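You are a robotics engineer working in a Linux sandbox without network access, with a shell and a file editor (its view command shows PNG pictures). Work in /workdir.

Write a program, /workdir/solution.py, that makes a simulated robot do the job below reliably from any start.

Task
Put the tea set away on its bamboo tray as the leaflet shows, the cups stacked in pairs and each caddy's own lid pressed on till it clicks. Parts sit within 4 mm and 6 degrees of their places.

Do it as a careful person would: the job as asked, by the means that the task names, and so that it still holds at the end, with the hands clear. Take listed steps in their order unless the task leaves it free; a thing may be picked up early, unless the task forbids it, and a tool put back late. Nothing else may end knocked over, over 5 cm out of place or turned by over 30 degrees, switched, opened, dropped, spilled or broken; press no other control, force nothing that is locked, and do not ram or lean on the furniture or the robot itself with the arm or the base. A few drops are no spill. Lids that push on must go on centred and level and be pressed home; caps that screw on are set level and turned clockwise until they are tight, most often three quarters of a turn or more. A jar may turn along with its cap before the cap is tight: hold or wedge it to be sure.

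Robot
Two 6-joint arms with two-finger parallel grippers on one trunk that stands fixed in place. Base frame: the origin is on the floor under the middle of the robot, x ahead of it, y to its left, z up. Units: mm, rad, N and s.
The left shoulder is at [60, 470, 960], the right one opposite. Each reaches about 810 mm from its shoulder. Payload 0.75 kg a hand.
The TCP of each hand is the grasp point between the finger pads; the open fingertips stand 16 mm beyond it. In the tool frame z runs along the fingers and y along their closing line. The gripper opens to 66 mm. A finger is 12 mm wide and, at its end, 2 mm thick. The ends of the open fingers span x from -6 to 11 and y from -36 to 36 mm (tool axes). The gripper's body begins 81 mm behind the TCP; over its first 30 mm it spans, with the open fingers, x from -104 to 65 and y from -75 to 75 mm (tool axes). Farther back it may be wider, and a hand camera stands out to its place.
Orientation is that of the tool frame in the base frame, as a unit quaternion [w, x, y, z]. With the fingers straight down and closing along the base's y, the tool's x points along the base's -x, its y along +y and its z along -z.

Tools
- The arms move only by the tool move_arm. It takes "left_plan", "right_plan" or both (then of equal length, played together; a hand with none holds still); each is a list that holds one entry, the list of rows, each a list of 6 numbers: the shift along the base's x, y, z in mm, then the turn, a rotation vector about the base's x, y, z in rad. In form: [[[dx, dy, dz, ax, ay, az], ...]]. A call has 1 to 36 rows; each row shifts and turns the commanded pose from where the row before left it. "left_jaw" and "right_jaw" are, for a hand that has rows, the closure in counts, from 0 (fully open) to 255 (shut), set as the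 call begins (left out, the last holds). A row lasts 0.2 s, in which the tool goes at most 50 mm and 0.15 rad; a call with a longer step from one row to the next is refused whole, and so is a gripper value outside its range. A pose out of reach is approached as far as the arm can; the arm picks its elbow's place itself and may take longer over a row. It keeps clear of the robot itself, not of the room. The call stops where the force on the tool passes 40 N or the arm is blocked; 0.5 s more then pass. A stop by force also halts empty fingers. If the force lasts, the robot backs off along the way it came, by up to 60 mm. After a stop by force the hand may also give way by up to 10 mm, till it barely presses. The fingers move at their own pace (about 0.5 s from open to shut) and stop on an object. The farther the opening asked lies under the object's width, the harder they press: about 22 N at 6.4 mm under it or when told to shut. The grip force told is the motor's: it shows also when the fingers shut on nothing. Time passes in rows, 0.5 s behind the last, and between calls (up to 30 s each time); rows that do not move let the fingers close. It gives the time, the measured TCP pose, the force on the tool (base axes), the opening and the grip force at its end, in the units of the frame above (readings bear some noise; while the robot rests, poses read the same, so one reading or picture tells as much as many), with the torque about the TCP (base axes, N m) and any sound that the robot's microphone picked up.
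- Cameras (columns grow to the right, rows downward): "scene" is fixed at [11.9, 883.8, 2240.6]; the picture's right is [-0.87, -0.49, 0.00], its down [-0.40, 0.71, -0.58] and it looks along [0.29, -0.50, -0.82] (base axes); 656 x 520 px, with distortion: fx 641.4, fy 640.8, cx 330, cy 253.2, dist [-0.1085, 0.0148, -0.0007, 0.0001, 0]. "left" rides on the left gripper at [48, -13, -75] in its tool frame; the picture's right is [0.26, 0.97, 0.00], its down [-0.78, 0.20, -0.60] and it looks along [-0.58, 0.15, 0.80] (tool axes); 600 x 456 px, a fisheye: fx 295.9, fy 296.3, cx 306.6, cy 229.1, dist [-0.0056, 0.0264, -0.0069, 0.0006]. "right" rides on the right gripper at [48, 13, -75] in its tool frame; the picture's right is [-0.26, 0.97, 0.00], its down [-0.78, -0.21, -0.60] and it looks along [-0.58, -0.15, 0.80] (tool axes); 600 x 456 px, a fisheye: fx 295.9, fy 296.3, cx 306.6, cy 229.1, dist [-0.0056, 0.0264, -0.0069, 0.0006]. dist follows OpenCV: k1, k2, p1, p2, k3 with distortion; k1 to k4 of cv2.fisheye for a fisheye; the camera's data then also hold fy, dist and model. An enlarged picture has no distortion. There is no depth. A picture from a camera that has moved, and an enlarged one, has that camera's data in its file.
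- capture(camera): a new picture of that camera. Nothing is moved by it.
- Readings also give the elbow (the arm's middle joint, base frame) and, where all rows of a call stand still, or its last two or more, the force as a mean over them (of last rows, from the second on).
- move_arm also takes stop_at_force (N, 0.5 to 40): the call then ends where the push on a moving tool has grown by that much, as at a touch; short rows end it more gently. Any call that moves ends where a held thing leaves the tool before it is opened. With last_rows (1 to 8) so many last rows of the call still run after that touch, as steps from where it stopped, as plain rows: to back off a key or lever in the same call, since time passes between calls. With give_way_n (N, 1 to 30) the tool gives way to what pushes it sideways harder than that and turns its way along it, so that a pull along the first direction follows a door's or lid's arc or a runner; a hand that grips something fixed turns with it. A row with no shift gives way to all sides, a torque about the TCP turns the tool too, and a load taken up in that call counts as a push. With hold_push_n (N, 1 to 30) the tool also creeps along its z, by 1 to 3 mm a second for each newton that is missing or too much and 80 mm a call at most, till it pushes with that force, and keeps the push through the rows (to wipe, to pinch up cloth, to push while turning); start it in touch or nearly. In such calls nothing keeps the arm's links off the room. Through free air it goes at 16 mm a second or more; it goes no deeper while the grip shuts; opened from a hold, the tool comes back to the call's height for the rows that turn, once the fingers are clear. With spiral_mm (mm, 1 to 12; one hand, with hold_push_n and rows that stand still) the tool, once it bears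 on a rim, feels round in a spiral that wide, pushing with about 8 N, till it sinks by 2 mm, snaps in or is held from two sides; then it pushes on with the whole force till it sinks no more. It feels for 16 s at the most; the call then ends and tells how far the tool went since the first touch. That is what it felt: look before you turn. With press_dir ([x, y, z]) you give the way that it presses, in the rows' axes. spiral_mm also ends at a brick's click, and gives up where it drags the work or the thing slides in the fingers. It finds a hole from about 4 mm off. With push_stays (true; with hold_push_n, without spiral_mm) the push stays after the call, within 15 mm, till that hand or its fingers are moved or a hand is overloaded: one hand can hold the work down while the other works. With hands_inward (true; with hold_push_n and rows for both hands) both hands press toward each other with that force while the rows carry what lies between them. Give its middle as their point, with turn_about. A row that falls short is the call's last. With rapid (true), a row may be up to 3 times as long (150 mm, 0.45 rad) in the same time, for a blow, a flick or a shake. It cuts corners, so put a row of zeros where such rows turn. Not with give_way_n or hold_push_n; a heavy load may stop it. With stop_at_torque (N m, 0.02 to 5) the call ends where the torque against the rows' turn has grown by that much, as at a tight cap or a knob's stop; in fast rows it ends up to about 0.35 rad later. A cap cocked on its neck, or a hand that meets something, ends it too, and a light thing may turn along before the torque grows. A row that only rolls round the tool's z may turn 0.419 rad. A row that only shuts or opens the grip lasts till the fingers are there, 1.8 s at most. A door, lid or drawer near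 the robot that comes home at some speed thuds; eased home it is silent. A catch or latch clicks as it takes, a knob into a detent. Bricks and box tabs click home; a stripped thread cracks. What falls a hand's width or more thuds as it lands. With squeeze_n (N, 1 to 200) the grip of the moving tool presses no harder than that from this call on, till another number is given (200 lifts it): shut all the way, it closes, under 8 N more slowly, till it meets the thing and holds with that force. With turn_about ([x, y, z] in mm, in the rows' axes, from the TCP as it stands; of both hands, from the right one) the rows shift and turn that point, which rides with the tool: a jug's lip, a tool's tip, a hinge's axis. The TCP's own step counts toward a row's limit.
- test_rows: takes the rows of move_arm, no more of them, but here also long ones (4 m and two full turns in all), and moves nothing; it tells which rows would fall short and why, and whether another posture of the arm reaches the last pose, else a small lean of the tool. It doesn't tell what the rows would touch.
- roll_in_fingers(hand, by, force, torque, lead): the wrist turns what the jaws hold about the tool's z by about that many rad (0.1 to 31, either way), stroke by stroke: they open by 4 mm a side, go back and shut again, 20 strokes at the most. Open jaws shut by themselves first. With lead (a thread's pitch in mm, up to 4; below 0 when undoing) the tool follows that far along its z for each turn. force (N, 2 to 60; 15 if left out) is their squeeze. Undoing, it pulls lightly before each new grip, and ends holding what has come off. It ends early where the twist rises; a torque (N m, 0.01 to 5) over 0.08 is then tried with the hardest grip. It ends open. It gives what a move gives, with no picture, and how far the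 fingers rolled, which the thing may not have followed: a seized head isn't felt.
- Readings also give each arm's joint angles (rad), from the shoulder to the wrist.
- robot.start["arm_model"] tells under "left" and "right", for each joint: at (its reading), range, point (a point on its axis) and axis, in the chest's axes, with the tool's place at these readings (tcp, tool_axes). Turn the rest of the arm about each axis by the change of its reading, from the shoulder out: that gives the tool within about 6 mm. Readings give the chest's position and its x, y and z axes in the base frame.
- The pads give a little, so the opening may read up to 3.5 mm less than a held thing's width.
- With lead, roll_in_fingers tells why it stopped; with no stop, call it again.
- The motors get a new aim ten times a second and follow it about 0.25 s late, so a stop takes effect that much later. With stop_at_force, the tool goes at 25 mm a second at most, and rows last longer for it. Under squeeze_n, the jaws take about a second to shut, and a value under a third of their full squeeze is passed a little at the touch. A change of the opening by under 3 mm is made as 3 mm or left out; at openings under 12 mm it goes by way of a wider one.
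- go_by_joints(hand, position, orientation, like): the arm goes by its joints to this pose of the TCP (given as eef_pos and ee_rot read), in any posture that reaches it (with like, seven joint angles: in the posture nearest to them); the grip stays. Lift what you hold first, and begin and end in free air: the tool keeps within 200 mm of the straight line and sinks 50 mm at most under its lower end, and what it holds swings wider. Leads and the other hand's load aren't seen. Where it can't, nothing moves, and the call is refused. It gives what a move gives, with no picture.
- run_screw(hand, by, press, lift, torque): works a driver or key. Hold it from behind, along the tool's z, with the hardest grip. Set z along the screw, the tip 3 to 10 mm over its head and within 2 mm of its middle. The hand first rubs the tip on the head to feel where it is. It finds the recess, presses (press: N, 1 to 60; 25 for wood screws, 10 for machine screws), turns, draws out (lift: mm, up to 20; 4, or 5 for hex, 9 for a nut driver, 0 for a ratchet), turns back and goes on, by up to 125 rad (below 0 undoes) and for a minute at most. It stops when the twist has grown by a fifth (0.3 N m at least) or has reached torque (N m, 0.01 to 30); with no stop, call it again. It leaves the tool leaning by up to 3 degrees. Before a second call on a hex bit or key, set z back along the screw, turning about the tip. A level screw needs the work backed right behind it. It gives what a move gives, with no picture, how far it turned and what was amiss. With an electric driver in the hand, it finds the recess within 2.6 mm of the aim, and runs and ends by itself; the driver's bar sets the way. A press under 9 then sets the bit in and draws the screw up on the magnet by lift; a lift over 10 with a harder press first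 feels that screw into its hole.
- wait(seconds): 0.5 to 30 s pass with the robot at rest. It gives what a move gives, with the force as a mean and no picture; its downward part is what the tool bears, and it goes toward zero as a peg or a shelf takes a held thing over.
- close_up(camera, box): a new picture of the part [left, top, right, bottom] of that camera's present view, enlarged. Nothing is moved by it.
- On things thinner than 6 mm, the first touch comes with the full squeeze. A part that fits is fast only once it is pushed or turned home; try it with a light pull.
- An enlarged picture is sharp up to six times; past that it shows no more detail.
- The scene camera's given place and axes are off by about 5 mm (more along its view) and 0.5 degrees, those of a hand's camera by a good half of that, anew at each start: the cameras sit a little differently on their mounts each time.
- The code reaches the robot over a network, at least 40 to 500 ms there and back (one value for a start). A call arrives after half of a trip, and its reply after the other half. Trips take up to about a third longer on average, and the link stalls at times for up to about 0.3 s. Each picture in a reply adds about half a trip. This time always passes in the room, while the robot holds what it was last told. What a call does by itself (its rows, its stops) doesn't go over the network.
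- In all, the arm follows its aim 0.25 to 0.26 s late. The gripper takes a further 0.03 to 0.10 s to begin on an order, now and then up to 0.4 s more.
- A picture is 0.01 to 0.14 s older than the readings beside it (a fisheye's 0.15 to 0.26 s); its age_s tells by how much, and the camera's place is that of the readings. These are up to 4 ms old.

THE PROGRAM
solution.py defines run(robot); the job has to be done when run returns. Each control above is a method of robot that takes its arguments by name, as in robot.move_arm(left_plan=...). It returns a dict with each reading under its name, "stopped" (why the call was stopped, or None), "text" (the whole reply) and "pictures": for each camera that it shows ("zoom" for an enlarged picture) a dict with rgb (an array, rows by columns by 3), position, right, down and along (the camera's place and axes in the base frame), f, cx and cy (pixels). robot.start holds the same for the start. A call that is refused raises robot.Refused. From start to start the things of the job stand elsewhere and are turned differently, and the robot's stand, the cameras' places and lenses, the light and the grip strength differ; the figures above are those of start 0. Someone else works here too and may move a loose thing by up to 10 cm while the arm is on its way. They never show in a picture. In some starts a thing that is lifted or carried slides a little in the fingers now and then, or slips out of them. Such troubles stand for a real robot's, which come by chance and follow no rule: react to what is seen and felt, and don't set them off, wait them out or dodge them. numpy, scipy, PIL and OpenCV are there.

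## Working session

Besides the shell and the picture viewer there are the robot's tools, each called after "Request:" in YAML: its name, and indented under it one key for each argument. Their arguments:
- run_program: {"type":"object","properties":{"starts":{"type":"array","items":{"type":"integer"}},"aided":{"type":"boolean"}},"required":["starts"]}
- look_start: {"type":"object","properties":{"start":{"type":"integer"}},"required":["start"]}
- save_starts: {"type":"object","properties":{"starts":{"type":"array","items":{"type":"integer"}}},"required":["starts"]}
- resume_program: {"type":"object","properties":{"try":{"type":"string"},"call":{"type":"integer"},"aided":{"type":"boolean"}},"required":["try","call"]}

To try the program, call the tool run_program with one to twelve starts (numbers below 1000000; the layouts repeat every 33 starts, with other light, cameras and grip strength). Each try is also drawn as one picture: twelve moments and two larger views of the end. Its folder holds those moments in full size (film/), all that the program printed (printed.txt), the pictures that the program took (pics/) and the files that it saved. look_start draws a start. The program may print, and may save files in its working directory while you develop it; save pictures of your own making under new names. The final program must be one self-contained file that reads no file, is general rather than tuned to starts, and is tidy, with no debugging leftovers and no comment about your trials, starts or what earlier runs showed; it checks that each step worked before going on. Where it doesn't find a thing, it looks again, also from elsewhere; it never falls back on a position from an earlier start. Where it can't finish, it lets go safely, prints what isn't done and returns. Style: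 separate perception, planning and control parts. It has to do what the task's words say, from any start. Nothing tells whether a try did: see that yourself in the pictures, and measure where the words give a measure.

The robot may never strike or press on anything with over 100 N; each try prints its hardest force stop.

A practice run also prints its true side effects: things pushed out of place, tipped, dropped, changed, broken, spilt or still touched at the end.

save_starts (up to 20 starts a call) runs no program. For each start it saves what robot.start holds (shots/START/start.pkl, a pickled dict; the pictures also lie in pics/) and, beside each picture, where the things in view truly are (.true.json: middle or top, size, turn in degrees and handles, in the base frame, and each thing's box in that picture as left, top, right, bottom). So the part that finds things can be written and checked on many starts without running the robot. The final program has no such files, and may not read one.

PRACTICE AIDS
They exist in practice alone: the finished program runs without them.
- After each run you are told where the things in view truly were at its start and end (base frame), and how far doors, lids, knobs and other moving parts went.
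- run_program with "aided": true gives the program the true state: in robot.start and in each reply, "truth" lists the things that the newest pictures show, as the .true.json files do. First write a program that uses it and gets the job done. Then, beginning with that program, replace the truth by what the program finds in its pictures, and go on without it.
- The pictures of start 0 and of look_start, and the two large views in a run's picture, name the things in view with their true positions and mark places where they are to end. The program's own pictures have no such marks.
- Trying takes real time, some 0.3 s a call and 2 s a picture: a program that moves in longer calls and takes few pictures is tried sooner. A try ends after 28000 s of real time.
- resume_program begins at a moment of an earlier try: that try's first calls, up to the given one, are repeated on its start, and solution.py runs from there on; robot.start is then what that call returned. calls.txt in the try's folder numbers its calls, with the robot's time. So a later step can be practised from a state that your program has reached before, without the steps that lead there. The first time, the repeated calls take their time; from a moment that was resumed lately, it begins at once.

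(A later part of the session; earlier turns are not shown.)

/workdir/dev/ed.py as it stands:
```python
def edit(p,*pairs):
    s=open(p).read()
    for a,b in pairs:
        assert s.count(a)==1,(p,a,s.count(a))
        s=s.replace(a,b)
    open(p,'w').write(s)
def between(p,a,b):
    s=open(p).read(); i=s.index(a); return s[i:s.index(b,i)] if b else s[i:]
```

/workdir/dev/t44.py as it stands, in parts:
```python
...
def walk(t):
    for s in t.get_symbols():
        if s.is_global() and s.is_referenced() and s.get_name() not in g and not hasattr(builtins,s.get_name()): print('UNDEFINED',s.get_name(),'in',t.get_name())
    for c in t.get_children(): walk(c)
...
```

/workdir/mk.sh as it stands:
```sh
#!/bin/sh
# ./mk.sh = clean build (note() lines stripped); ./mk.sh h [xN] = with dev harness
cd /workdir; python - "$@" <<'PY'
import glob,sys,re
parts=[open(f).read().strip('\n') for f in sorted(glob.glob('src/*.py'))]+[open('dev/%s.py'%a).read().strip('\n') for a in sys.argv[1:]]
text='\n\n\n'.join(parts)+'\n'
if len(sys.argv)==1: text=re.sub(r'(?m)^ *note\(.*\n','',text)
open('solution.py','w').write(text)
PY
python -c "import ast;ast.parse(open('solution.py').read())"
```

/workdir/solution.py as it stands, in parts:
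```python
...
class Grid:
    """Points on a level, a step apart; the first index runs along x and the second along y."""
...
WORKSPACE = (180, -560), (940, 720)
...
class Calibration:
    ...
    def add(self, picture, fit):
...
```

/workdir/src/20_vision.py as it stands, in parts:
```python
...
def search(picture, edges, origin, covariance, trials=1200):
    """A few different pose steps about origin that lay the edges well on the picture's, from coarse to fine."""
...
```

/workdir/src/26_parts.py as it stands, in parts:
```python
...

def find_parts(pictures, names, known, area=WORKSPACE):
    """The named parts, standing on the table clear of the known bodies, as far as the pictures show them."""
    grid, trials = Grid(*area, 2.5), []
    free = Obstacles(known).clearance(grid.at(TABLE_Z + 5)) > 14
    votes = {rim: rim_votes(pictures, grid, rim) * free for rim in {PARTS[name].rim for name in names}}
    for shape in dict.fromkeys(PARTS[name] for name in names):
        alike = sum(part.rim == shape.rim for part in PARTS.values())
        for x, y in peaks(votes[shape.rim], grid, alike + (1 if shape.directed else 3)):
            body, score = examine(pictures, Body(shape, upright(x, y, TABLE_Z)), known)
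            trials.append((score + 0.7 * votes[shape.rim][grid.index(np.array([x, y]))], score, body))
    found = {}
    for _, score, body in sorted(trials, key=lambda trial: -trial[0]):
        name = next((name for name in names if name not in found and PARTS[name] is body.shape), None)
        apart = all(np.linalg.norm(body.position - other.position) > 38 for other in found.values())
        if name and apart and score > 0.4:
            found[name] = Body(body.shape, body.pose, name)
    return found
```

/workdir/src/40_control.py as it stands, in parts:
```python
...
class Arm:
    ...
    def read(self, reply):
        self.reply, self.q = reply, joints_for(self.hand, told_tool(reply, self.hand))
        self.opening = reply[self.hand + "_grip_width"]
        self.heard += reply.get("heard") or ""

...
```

View /workdir/runs/031_start206/film.png

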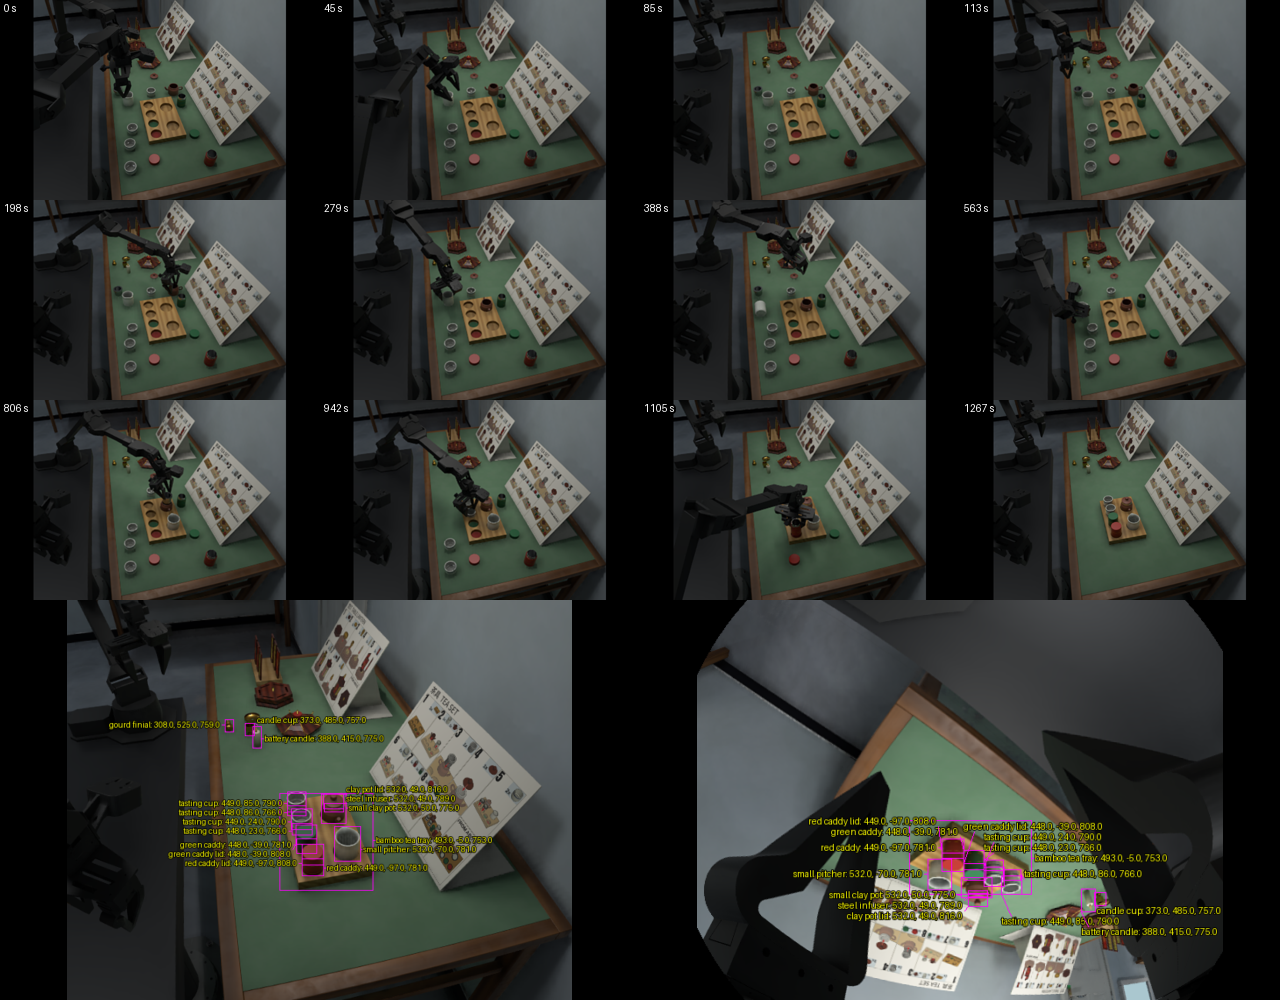

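```bash
cd /workdir && for s in 223 224 225 226 227 228 229 203 205 206 208; do echo "== $s"; grep -E "plan.*pitcher|seated.*pitcher|review pitcher|home" runs/031_start$s/notes.txt | grep -E "pitcher" | cut -c1-200; done; cat dev/h.py | head -40
```

```text
== 223
41 #191 plan pitcher left lean 0 cost 5.1 goal [312.  94. 740.]
43 #194 plan pitcher right lean 30 cost 4.2 goal [ 560. -176.  750.]
308 #538 review pitcher True 0.8 [-1.2 1.2 0.5 | 0.5 -0.1 1.8] 0.5
== 224
32 #103 plan pitcher left lean 10 cost 6.7 goal [390. -32. 740.]
43 #120 plan pitcher right lean 25 cost 2.6 goal [579. -74. 750.]
314 #452 review pitcher True 0.8 [0.8 -0.4 0.6 | 0.4 -0.1 3.4] 0.4
== 225
32 #102 plan pitcher left lean 45 cost 6.3 goal [567. -53. 750.]
304 #447 review pitcher True 0.8 [-0.7 -0.4 0.5 | 0.1 0.5 3.4] 0.5
== 226
21 #91 plan pitcher left lean 10 cost 1.1 goal [539. 128. 750.]
278 #416 review pitcher True 0.8 [-0.7 -0.4 0.2 | -0.1 0.4 1.2] 0.4
== 227
21 #84 plan pitcher left lean 10 cost 5.4 goal [360. -32. 740.]
32 #109 plan pitcher right lean 10 cost 1.3 goal [531. -97. 750.]
293 #436 review pitcher True 0.7 [1.1 -1.1 0.7 | 0.2 -0.1 1.4] 0.2
== 228
32 #106 plan pitcher left lean 0 cost 6.5 goal [312.  46. 740.]
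43 #125 plan pitcher right lean 30 cost 3.0 goal [571. -38. 750.]
68 #197 review pitcher True 0.8 [0.9 1.4 0.3 | 0.3 -0.1 1.0] 0.3
313 #520 review pitcher True 0.8 [0.9 1.3 0.3 | 0.2 -0.2 1.0] 0.3
== 229
32 #106 plan pitcher left lean 0 cost 4.7 goal [324.  40. 740.]
43 #128 plan pitcher right lean 10 cost 1.0 goal [ 544. -164.  750.]
301 #465 review pitcher True 0.8 [0.4 0.0 -0.3 | 0.1 -0.1 0.4] 0.1
== 203
21 #89 plan pitcher left lean 10 cost 1.9 goal [427.   9. 750.]
31 #106 plan pitcher left lean 10 cost 1.9 goal [427.   9. 750.]
211 #368 review pitcher True 0.9 [0.2 -0.0 -0.4 | 0.0 0.0 0.9] 0.0
303 #499 review pitcher True 0.9 [0.4 0.2 -0.2 | 0.4 -0.0 1.1] 0.4
== 205
40 #147 plan pitcher left lean 40 cost 5.5 goal [584. -21. 750.]
300 #484 review pitcher True 0.8 [-0.3 -0.9 0.5 | 0.1 0.1 2.9] 0.1
== 206
32 #104 plan pitcher left lean 0 cost 5.5 goal [312.  16. 740.]
43 #122 plan pitcher right lean 20 cost 1.9 goal [535. -66. 750.]
55 #182 plan pitcher left lean -82 cost 10.6 goal [308.  43. 767.]
66 #203 plan pitcher left lean 50 cost 7.9 goal [312.  16. 740.]
82 #275 plan pitcher right lean 20 cost 2.4 goal [535. -66. 750.]
345 #606 review pitcher True 0.8 [-0.7 0.8 0.8 | 0.4 0.3 0.4] 0.5
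== 208
32 #107 plan pitcher left lean 0 cost 4.5 goal [318. -20. 740.]
43 #126 plan pitcher right lean 0 cost 0.7 goal [ 501. -153.  750.]
305 #461 review pitcher True 0.8 [-0.6 1.4 0.4 | 0.3 0.2 0.3] 0.3


# ---- development harness
import pickle, time, traceback
LOG, TXT, RAW = [], [], {}
_run = run
def _f(v):
    if isinstance(v, Fit): return 'sup %.2f n %d' % (v.support, v.count)
    if isinstance(v, Transfer): return '%s lean %d cost %.1f goal %s' % (v.hand, 0 if v.grasp is None else round(np.arctan2(-v.grasp[2, 0], -v.grasp[2, 2]) / DEG), v.cost, None if v.goal is None else v.goal[:3, 3].round())
    if isinstance(v, np.ndarray) and v.shape == (6,): return '[%.1f %.1f %.1f | %.1f %.1f %.1f]' % (*v[:3], *(v[3:] / DEG))
    if isinstance(v, float): return '%.1f' % v
    if isinstance(v, (Picture, Arm)) or isinstance(v, list) and (not v or isinstance(v[0], (Body, Picture))): return ''
    return str(v)
def _p(v):
    if isinstance(v, Picture): return ('pic', v.number, v.model.hand, v.q, v.opening, v.model.values)
    if isinstance(v, Body): return ('body', v.name, v.pose, next((n for n in PARTS if PARTS[n].solids is v.shape.solids), 'tray'))
    if isinstance(v, Arm): return ('arm', v.hand, v.q, v.command, v.slack)
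    if isinstance(v, (Fit, Transfer)): return {a: b for a, b in v.__dict__.items() if a != 'shape'}
    if isinstance(v, list): return [_p(x) for x in v]
    return v
def note(tag, *values):
    LOG.append((tag, CALLS[0], [_p(v) for v in values]))
    TXT.append('%d #%d %s %s' % (len(LOG) - 1, CALLS[0], tag, ' '.join(filter(None, map(_f, values)))))
CALLS = [0]; MOVES = []
_look, _send = Arm.look, Arm.send
def look(self):
    p = _look(self); p.number = len(RAW) - 1; return p
def send(self, commands, opening=None, **o):
    q0, c0 = self.q, self.command
    try: _send(self, commands, opening, **o)
    finally: MOVES.append((CALLS[0], self.hand, q0, c0, np.array(commands), self.q, self.slack, opening, o, self.opening, self.reply[self.hand + '_wrist_force']))
Arm.look, Arm.send = look, send
class Spy:
    def __init__(s, robot): s.robot, s.start, s.Refused = robot, robot.start, robot.Refused
    def __getattr__(s, name):
        def call(**k):
            r = getattr(s.robot, name)(**k); CALLS[0] += 1
            if name == 'capture':
                d = dict(r['pictures'][k['camera']]); d['rgb'] = cv2.imencode('.jpg', d['rgb'], [1, 97])[1]; d['truth'] = r.get('truth'); RAW[len(RAW)] = d
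            extra = {a: b for a, b in r.items() if not a.startswith(('left', 'right', 'chest', 'time', 'text', 'pictures', 'truth', 'taken')) and b}
```

```bash
cd /workdir && cat > dev/t84.py <<'EOF'
import glob,re,numpy as np,sys
rows=[]
for d in sorted(glob.glob('runs/02[78]_start*')+glob.glob('runs/031_start*')):
    L=open(d+'/notes.txt').read().split('\n'); cur=None; out={}
    for l in L:
        m=re.match(r'\d+ #\d+ plan (.*?) (left|right) lean (-?\d+)',l)
        if m: cur=m.groups(); continue
        if cur and cur[0] in('pitcher','pot'):
            m=re.match(r'\d+ #\d+ (home|seated|lowered).*?\[(.*?)\]',l)
            if m: out.setdefault(cur[0],{})[m.group(1)]=float(m.group(2).split()[-1]); out[cur[0]]['hand']=cur[1]+cur[2]
        m=re.match(r'\d+ #\d+ review (pot|pitcher) True.*?\[(.*?)\]',l)
        if m: out.setdefault(m.group(1),{})['review']=float(m.group(2).split()[-1])
    rows.append((d[5:],out))
for n in ('pitcher','pot'):
    print(n)
    for d,o in rows: print(d,o.get(n)) if n=='pitcher' else None
    for k in ('lowered','home','seated','review'):
        v=[o[n][k] for d,o in rows if k in o.get(n,{})]; print(k,np.mean(v).round(2),np.std(v).round(2),np.max(np.abs(v)))
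EOF
python dev/t84.py
```

```text
pitcher
027_start166 {'lowered': 0.2, 'hand': 'right25', 'home': -0.6, 'seated': 0.7, 'review': 0.2}
027_start167 {'lowered': -0.0, 'hand': 'left20', 'home': 0.1, 'seated': 0.2, 'review': 1.4}
027_start168 {'lowered': 0.1, 'hand': 'right25', 'home': 0.4, 'seated': 1.0, 'review': 1.0}
027_start169 {'lowered': -0.2, 'hand': 'left10', 'home': 0.7, 'seated': -0.6, 'review': -0.6}
027_start176 {'lowered': 0.1, 'hand': 'right35', 'home': 0.1, 'seated': 1.5, 'review': 2.1}
027_start177 {'lowered': -0.0, 'hand': 'right15', 'home': -0.4, 'seated': 0.0, 'review': 0.3}
027_start179 {'lowered': -0.0, 'hand': 'right10', 'home': 0.6, 'seated': 0.4, 'review': 1.3}
027_start180 {'lowered': -0.1, 'hand': 'right20', 'home': -0.7, 'seated': 0.6, 'review': 0.1}
027_start181 {'lowered': 0.0, 'hand': 'right15', 'home': -0.5, 'seated': 0.3, 'review': 1.6}
027_start182 {'lowered': 0.0, 'hand': 'left40', 'home': 1.5, 'seated': 1.0, 'review': 1.8}
027_start197 {'lowered': -0.6, 'hand': 'left25', 'home': -1.3, 'seated': -0.7, 'review': -0.0}
028_start198 {'lowered': -0.2, 'hand': 'right20', 'home': -1.5, 'seated': -0.7, 'review': 0.1}
028_start204 {'lowered': 0.1, 'hand': 'right30', 'home': 0.6, 'seated': 1.1, 'review': 2.5}
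028_start207 {'lowered': 0.2, 'hand': 'right20', 'home': -0.5, 'seated': 1.4, 'review': 0.8}
028_start211 {'lowered': 0.1, 'hand': 'left10', 'home': 0.1, 'seated': -0.4, 'review': -0.4}
028_start216 {'lowered': -0.1, 'hand': 'right10', 'home': -0.3, 'seated': 0.5, 'review': 0.9}
028_start217 {'lowered': 0.1, 'hand': 'left30', 'home': 0.2, 'seated': 0.0, 'review': 1.8}
028_start218 {'lowered': 0.4, 'hand': 'right15', 'home': 0.5, 'seated': 1.7, 'review': 1.2}
028_start219 {'lowered': 0.0, 'hand': 'left40', 'home': -0.2, 'seated': 0.0, 'review': 0.3}
028_start220 {'lowered': 0.1, 'hand': 'right30', 'home': -0.9, 'seated': 0.9, 'review': 1.0}
028_start221 {'lowered': 0.2, 'hand': 'left20', 'home': 0.2, 'seated': 0.4, 'review': 2.0}
028_start222 {'lowered': 0.1, 'hand': 'right15', 'home': 1.1, 'seated': 0.1, 'review': 1.9}
031_start203 {'lowered': 0.1, 'hand': 'left10', 'home': -0.1, 'seated': 0.6, 'review': 1.1}
031_start205 {'lowered': -0.1, 'hand': 'left40', 'home': -0.2, 'seated': 1.5, 'review': 2.9}
031_start206 {'lowered': 0.0, 'hand': 'right20', 'home': -0.3, 'seated': 0.1, 'review': 0.4}
031_start208 {'lowered': -0.0, 'hand': 'right0', 'home': -0.1, 'seated': 0.3, 'review': 0.3}
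031_start223 {'lowered': -0.1, 'hand': 'right30', 'home': 0.8, 'seated': 1.0, 'review': 1.8}
031_start224 {'lowered': 0.1, 'hand': 'right25', 'home': -0.3, 'seated': 2.0, 'review': 3.4}
031_start225 {'lowered': 0.1, 'hand': 'left45', 'home': -0.4, 'seated': 2.7, 'review': 3.4}
031_start226 {'lowered': 0.0, 'hand': 'left10', 'home': 0.5, 'seated': -0.1, 'review': 1.2}
031_start227 {'lowered': 0.0, 'hand': 'right10', 'home': 0.2, 'seated': 0.2, 'review': 1.4}
031_start228 {'lowered': -0.2, 'hand': 'right30', 'home': 0.5, 'seated': 0.9, 'review': 1.0}
031_start229 {'lowered': -0.2, 'hand': 'right10', 'home': -0.6, 'seated': -0.2, 'review': 0.4}
lowered 0.01 0.17 0.6
home -0.02 0.64 1.5
seated 0.56 0.77 2.7
review 1.17 0.99 3.4
pot
lowered 0.06 0.17 0.3
home -0.04 0.45 1.2
seated -0.18 0.54 1.5
review -0.33 0.71 1.3
```

```bash
cd /workdir && ls shots/5 shots/5/pics; python - <<'EOF'
import json,glob
f=glob.glob('shots/5/pics/*scene*.true.json')[0]
t=json.load(open(f)); 
t=t if isinstance(t,list) else t.get('things',t)
for x in t: print(str(x)[:250])
print(open(f.replace('.true','')).read()[:700])
EOF
```

```text
shots/5:
pics
start.pkl

shots/5/pics:
000_left.json
000_left.png
000_left.true.json
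000_right.json
000_right.png
000_right.true.json
000_scene.json
000_scene.png
000_scene.true.json
{'name': 'bamboo tea tray', 'centre': [491.0, 43.0, 753.0], 'size': [254.0, 164.0, 26.0], 'yaw': 179.0, 'tilt': 0, 'foot_top_z': [740.0, 766.0], 'box': [331, 223, 429, 305]}
{'name': 'small clay pot', 'centre': [529.0, 389.0, 765.0], 'size': [101.0, 58.0, 50.0], 'yaw': -18.0, 'tilt': 0, 'foot_top_z': [740.0, 790.0], 'box': [320, 159, 346, 183]}
{'name': 'steel infuser', 'centre': [412.0, 395.0, 759.0], 'size': [48.0, 48.0, 39.0], 'yaw': -177.0, 'tilt': 0, 'foot_top_z': [740.0, 779.0], 'box': [285, 174, 300, 192]}
{'name': 'clay pot lid', 'centre': [321.0, 262.0, 753.0], 'size': [48.0, 48.0, 26.0], 'yaw': 146.0, 'tilt': 0, 'foot_top_z': [740.0, 766.0], 'box': [275, 223, 293, 237]}
{'name': 'small pitcher', 'centre': [536.0, 191.0, 771.0], 'size': [54.0, 54.0, 62.0], 'yaw': -61.0, 'tilt': 0, 'foot_top_z': [740.0, 802.0], 'box': [353, 214, 372, 228]}
{'name': 'tasting cup', 'centre': [472.0, 286.0, 756.0], 'size': [46.0, 46.0, 32.0], 'yaw': -128.0, 'tilt': 0, 'foot_top_z': [740.0, 772.0]}
{'name': 'tasting cup', 'centre': [318.0, 168.0, 756.0], 'size': [46.0, 46.0, 32.0], 'yaw': -86.0, 'tilt': 0, 'foot_top_z': [740.0, 772.0], 'box': [288, 242, 306, 261]}
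{'name': 'tasting cup', 'centre': [279.0, 35.0, 756.0], 'size': [46.0, 46.0, 32.0], 'yaw': -180.0, 'tilt': 0, 'foot_top_z': [740.0, 772.0], 'box': [296, 284, 306, 304]}
{'name': 'tasting cup', 'centre': [286.0, -120.0, 756.0], 'size': [46.0, 46.0, 32.0], 'yaw': -32.0, 'tilt': 0, 'foot_top_z': [740.0, 772.0], 'box': [326, 335, 343, 341]}
{'name': 'green caddy', 'centre': [444.0, -92.0, 771.0], 'size': [44.0, 44.0, 62.0], 'yaw': 104.0, 'tilt': 0, 'foot_top_z': [740.0, 802.0], 'box': [374, 291, 393, 317]}
{'name': 'red caddy', 'centre': [599.0, -214.0, 771.0], 'size': [44.0, 44.0, 62.0], 'yaw': 136.0, 'tilt': 0, 'foot_top_z': [740.0, 802.0], 'box': [449, 304, 469, 329]}
{'name': 'green caddy lid', 'centre': [346.0, -250.0, 748.0], 'size': [45.0, 45.0, 16.0], 'yaw': -74.0, 'tilt': 0, 'foot_top_z': [740.0, 756.0], 'box': [371, 364, 389, 383]}
{'name': 'red caddy lid', 'centre': [494.0, -168.0, 748.0], 'size': [45.0, 45.0, 16.0], 'yaw': -87.0, 'tilt': 0, 'foot_top_z': [740.0, 756.0], 'box': [406, 315, 423, 332]}
{'name': 'battery candle', 'centre': [388.0, 465.0, 775.0], 'size': [22.0, 22.0, 70.0], 'yaw': -90.0, 'tilt': 0, 'foot_top_z': [740.0, 810.0], 'box': [272, 159, 280, 178]}
{'name': 'candle cup', 'centre': [373.0, 535.0, 757.0], 'size': [30.0, 30.0, 34.0], 'yaw': -90.0, 'tilt': 0, 'foot_top_z': [740.0, 774.0], 'box': [257, 151, 267, 165]}
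{'name': 'gourd finial', 'centre': [308.0, 575.0, 759.0], 'size': [27.0, 27.0, 38.0], 'yaw': -90.0, 'tilt': 0, 'foot_top_z': [740.0, 778.0], 'box': [234, 153, 242, 163]}
{"position": [-69.0, -784.6, 2224.7], "right": [0.8866, -0.4626, 0.0], "down": [-0.3797, -0.7278, -0.571], "along": [0.2642, 0.5063, -0.8209], "f": 641.4, "cx": 330.0, "cy": 253.2, "fy": 640.8, "dist": [-0.1085, 0.0148, -0.0007, 0.0001, 0], "model": "radial", "age_s": 0.029}
```

```bash
cd /workdir && cat > dev/t85.py <<'EOF'
import glob,pickle,re,cv2,numpy as np
def flat(d):
    rgb=cv2.imdecode(d['rgb'],1)
    K=np.array([[d['f'],0,d['cx']],[0,d['fy'],d['cy']],[0,0,1]]); 
    R=np.array([d['right'],d['down'],d['along']])          # base -> camera
    # virtual camera looking along +x, 27 deg down
    a=np.radians(27); V=np.array([[0,-1,0],[-np.sin(a),0,-np.cos(a)],[np.cos(a),0,-np.sin(a)]])
    P=np.array([[330,0,550],[0,330,300],[0,0,1.]])
    m=cv2.fisheye.initUndistortRectifyMap(K,np.array(d['dist']),V@R.T,P,(1100,700),cv2.CV_32FC1)
    return cv2.remap(rgb,*m,cv2.INTER_CUBIC)
seen={}
for f in sorted(glob.glob('runs/0[123]*_start*/log.pkl')):
    s=int(re.search(r'start(\d+)',f).group(1)); seen[s%33]=f
print(sorted(seen))
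out={}
for k,f in sorted(seen.items()):
    try: raw=pickle.load(open(f,'rb'))['raw']
    except Exception as e: print(k,e); continue
    out[k]=[flat(raw[i]) for i in range(min(28,len(raw))) if raw[i]['along'][0]>-0.1]
    out[k]=sorted(out[k],key=lambda im:-((im.min(2)>90)&(np.ptp(im,axis=2)<35)).sum())[:6]
pickle.dump(out,open('/tmp/leaf.pkl','wb'))
ks=sorted(out)[:4]
cv2.imwrite('view/a.png',np.vstack([np.hstack([cv2.resize(out[k][j],None,fx=.5,fy=.5) for j in range(3)]) for k in ks[:3]])[...,::-1])
EOF
python dev/t85.py
```

```text
[0, 1, 2, 3, 4, 5, 6, 7, 8, 9, 10, 11, 12, 13, 14, 15, 16, 17, 18, 19, 20, 21, 22, 23, 24, 25, 26, 27, 28, 29, 30, 31, 32]
```

View /workdir/view/a.png

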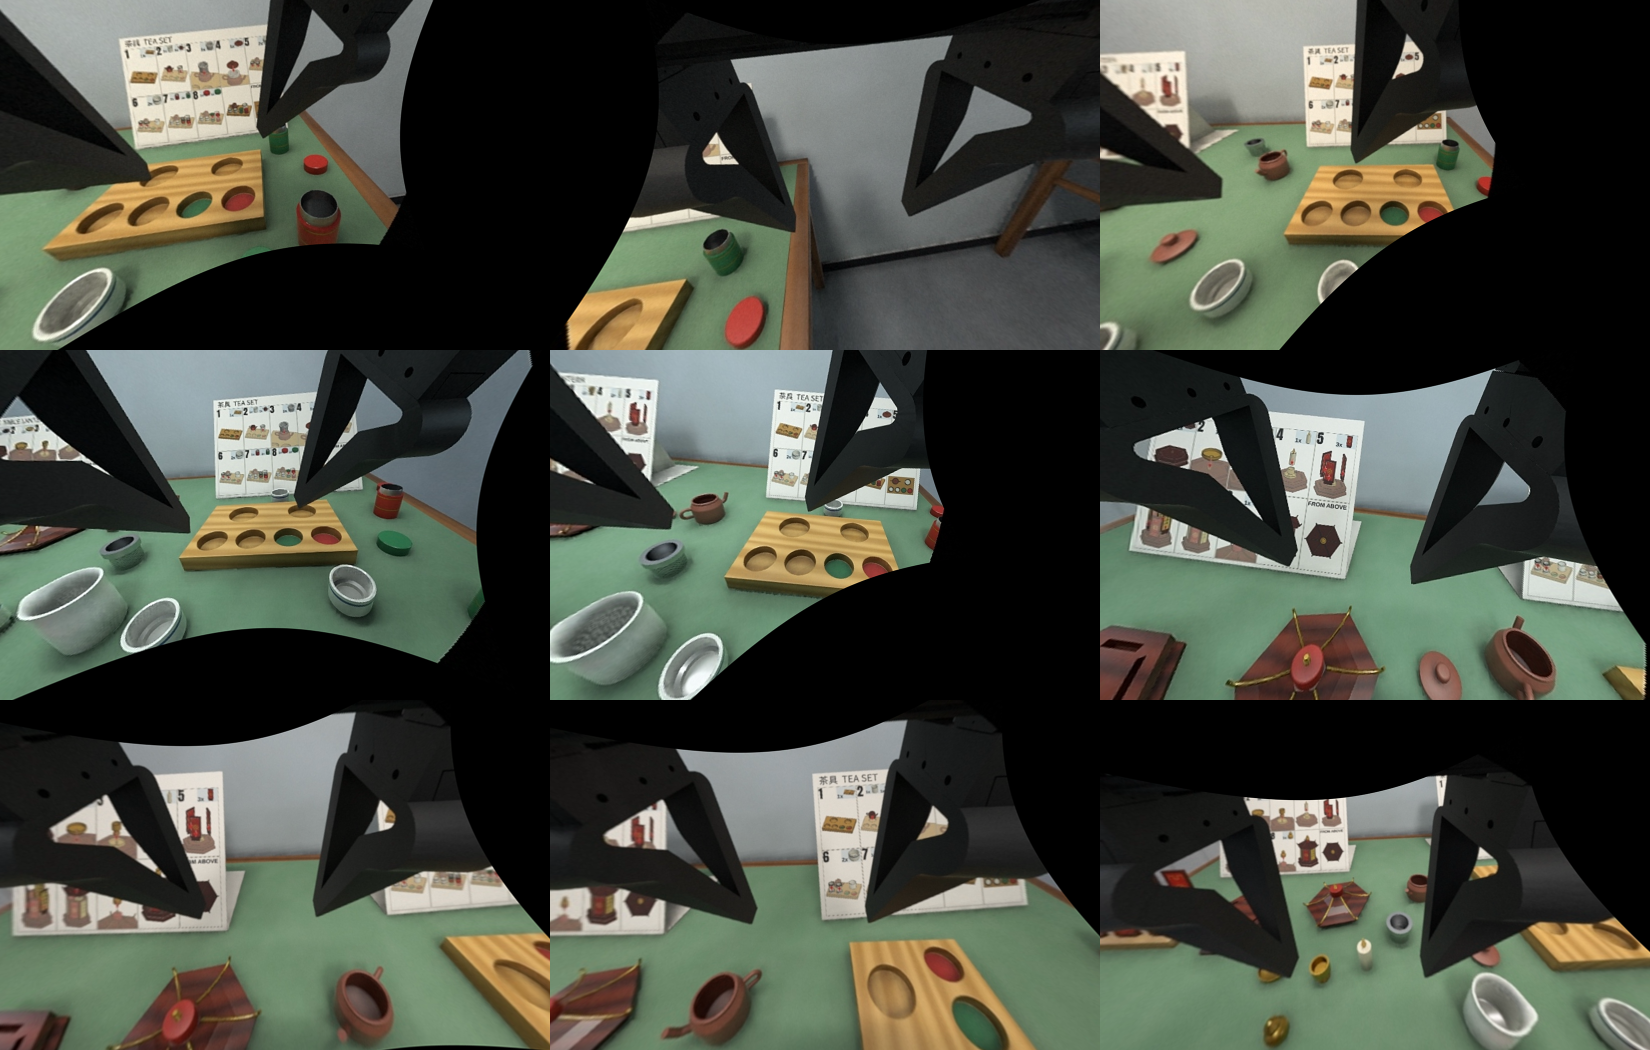

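```bash
cd /workdir && cat > dev/t86.py <<'EOF'
import glob,pickle,re,cv2,numpy as np
src=open('dev/t85.py').read().split("out={}")[0]; exec(src)
out=pickle.load(open('/tmp/leaf.pkl','rb'))
W,H=420,297; C=np.float32([(0,0),(W,0),(W,H),(0,H)])
ref=cv2.warpPerspective(out[1][0],cv2.getPerspectiveTransform(np.float32([(426,98),(710,82),(728,278),(432,296)]),C),(W,H))
sift=cv2.SIFT_create(); bf=cv2.BFMatcher()
def feats(im): return sift.detectAndCompute(cv2.cvtColor(im,cv2.COLOR_RGB2GRAY),np.uint8(cv2.erode(np.uint8(cv2.blur(im,(9,9)).max(2)>70),np.ones((5,5)))))
def stitch(ims,ref):
    kr,dr=feats(ref); st=[]
    for im,(k,d) in ims:
        if d is None or len(k)<10: continue
        m=[a for a,b in bf.knnMatch(d,dr,k=2) if a.distance<0.8*b.distance]
        if len(m)<14: continue
        Hh,inl=cv2.findHomography(np.float32([k[a.queryIdx].pt for a in m]),np.float32([kr[a.trainIdx].pt for a in m]),cv2.RANSAC,3)
        if Hh is None or inl.sum()<20: continue
        w=np.float32(cv2.warpPerspective(im,Hh,(W,H))); ok=cv2.erode(np.uint8(cv2.blur(w,(15,15)).max(2)>62),np.ones((13,13)))>0
        w[~ok]=np.nan; st.append(w)
    return np.uint8(np.nan_to_num(np.nanmedian(st,0))) if st else ref*0
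import warnings; warnings.simplefilter('ignore')
def load(k):
    raw=pickle.load(open(seen[k],'rb'))['raw']
    ims=[flat(raw[i]) for i in range(min(30,len(raw))) if raw[i]['along'][0]>-0.1]
    return [(im,feats(im)) for im in ims]
ims=load(1)+load(0)+load(3)
for _ in range(2): ref=stitch(ims,ref)
tiles=[]
for k in range(33):
    t=stitch(load(k),ref); cv2.putText(t,str(k),(370,22),0,0.7,(255,0,0),2); tiles.append(cv2.resize(t,None,fx=.76,fy=.76,interpolation=cv2.INTER_AREA))
tiles+=[tiles[0]*0]*2
cv2.imwrite('view/a.png',np.vstack([np.hstack(tiles[i:i+5]) for i in range(0,35,5)])[...,::-1])
EOF
time python dev/t86.py
```

```text
[0, 1, 2, 3, 4, 5, 6, 7, 8, 9, 10, 11, 12, 13, 14, 15, 16, 17, 18, 19, 20, 21, 22, 23, 24, 25, 26, 27, 28, 29, 30, 31, 32]
real	5m10.211s
user	4m44.030s
sys	0m30.406s
```

View /workdir/view/a.png

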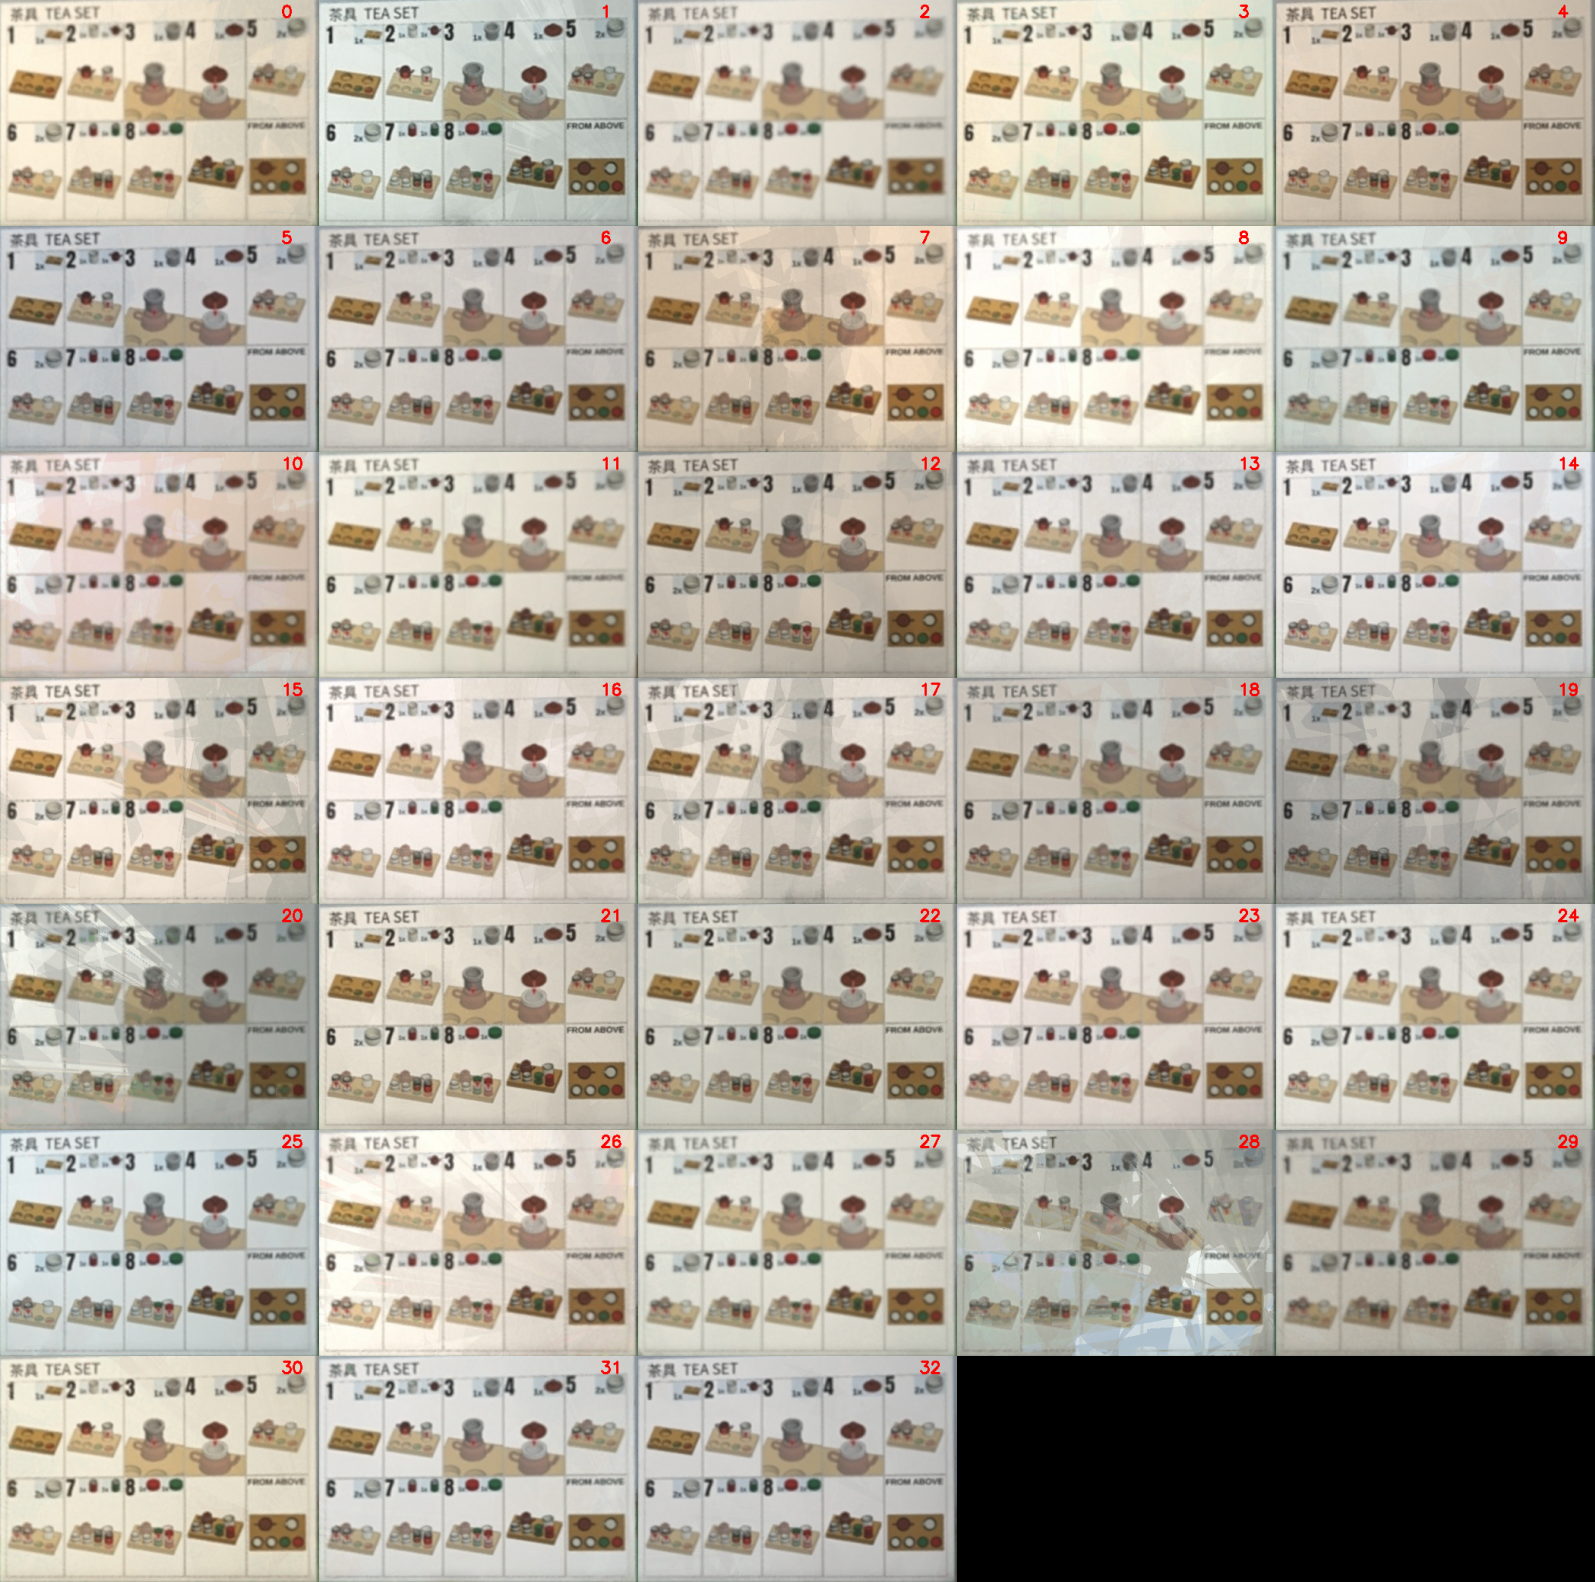

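```bash
cd /workdir && ./mk.sh && wc -l solution.py && awk 'length>120' solution.py; grep -nE "note\(|truth|open\(|pickle|import |print\(|start [0-9]|run [0-9]" solution.py; python - <<'EOF'
import ast,collections,re
src=open('solution.py').read(); t=ast.parse(src)
words=collections.Counter(re.findall(r'[A-Za-z_]\w*',re.sub(r'(?s)""".*?"""','',re.sub(r'#.*','',src))))
for n in ast.walk(t):
    if isinstance(n,(ast.FunctionDef,ast.ClassDef)) and words[n.name]<2: print('unused def',n.name)
    if isinstance(n,ast.FunctionDef):
        loads={x.id for x in ast.walk(n) if isinstance(x,ast.Name) and isinstance(x.ctx,ast.Load)}
        stores={x.id for x in ast.walk(n) if isinstance(x,ast.Name) and isinstance(x.ctx,ast.Store)}|{a.arg for a in n.args.args}
        for s in stores-loads-{'_','self'}: print('unused local',n.name,s)
        if n.args.defaults: print('   defaults',n.name,[a.arg for a in n.args.args[-len(n.args.defaults):]])
for n in t.body:
    if isinstance(n,ast.Assign):
        for x in ast.walk(n.targets[0]):
            if isinstance(x,ast.Name) and words[x.id]<2: print('unused const',x.id)
attrs=collections.defaultdict(set)
for n in ast.walk(t):
    if isinstance(n,ast.Attribute): attrs[n.attr].add(type(n.ctx).__name__)
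print([a for a,c in attrs.items() if c=={'Store'}])
EOF
```

```text
2473 solution.py
6:import copy
7:import functools
8:import itertools
9:from dataclasses import dataclass, replace
11:import cv2
12:import numpy as np
13:from scipy import ndimage
14:from scipy.spatial import ConvexHull
15:from scipy.spatial.transform import Rotation
2450:                print(f"Taking stock again: {trouble}")
2462:                print(f"While withdrawing: {trouble}")
2470:        print(f"Giving up: {reason!r}")
2473:    print(f"Not done: {', '.join(undone)}" if undone else "The tea set is put away.")
   defaults make_pose ['position', 'axes']
   defaults upright ['yaw']
   defaults levelled ['z']
   defaults turned_shape ['extra']
   defaults visible_edges ['spacing']
   defaults search ['trials']
   defaults fit_pose ['wide']
   defaults standing ['turn']
   defaults find_parts ['area']
   defaults sits_right ['share']
   defaults lookouts ['random']
   defaults plan_transfer ['picks']
unused def run
unused local curves eye
unused def __post_init__
   defaults place ['pose']
   defaults look_at ['behind', 'sigma']
unused def __len__
unused def __getitem__
   defaults __init__ ['clutter']
   defaults __init__ ['tray']
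   defaults undone ['names']
   defaults on_tray ['tray']
   defaults bodies ['without']
   defaults obstacles ['without']
   defaults send ['opening']
   defaults follow ['free']
   defaults move ['pace']
   defaults settle ['held', 'aside', 'height']
   defaults put_down ['careful']
   defaults set_aside ['careful']
   defaults fingertip ['up']
[]
```

```bash
cd /workdir && grep -n "find_parts(" src/*.py && python - <<'EOF'
exec(open('dev/ed.py').read())
edit('src/26_parts.py',("def find_parts(pictures, names, known, area=WORKSPACE):","def find_parts(pictures, names, known):"),("Grid(*area, 2.5)","Grid(*WORKSPACE, 2.5)"))
EOF
./mk.sh && python -c "
import importlib.util as u; s=u.spec_from_file_location('s','solution.py'); import sys; m=u.module_from_spec(s); sys.modules['s']=m; s.loader.exec_module(m); print(m.run)" && grep -n "area\b" solution.py; mkdir -p bak/src_032 && cp src/* solution.py bak/src_032/
```

```text
src/26_parts.py:104:def find_parts(pictures, names, known, area=WORKSPACE):
src/50_task.py:147:            world.loose, world.taken = find_parts(pictures, wanted, world.on_tray()), []
<function run at 0x7f5e4c4fd1c0>
1084:def strange_area(picture, centre, radius, known, clutter):
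2128:        strange = strange_area(picture, found.position, 70, [found, *others], self.world.clutter)
2240:            strange = strange_area(picture, middle_of(arm.load.at(goal)), 50, known, world.clutter)
```

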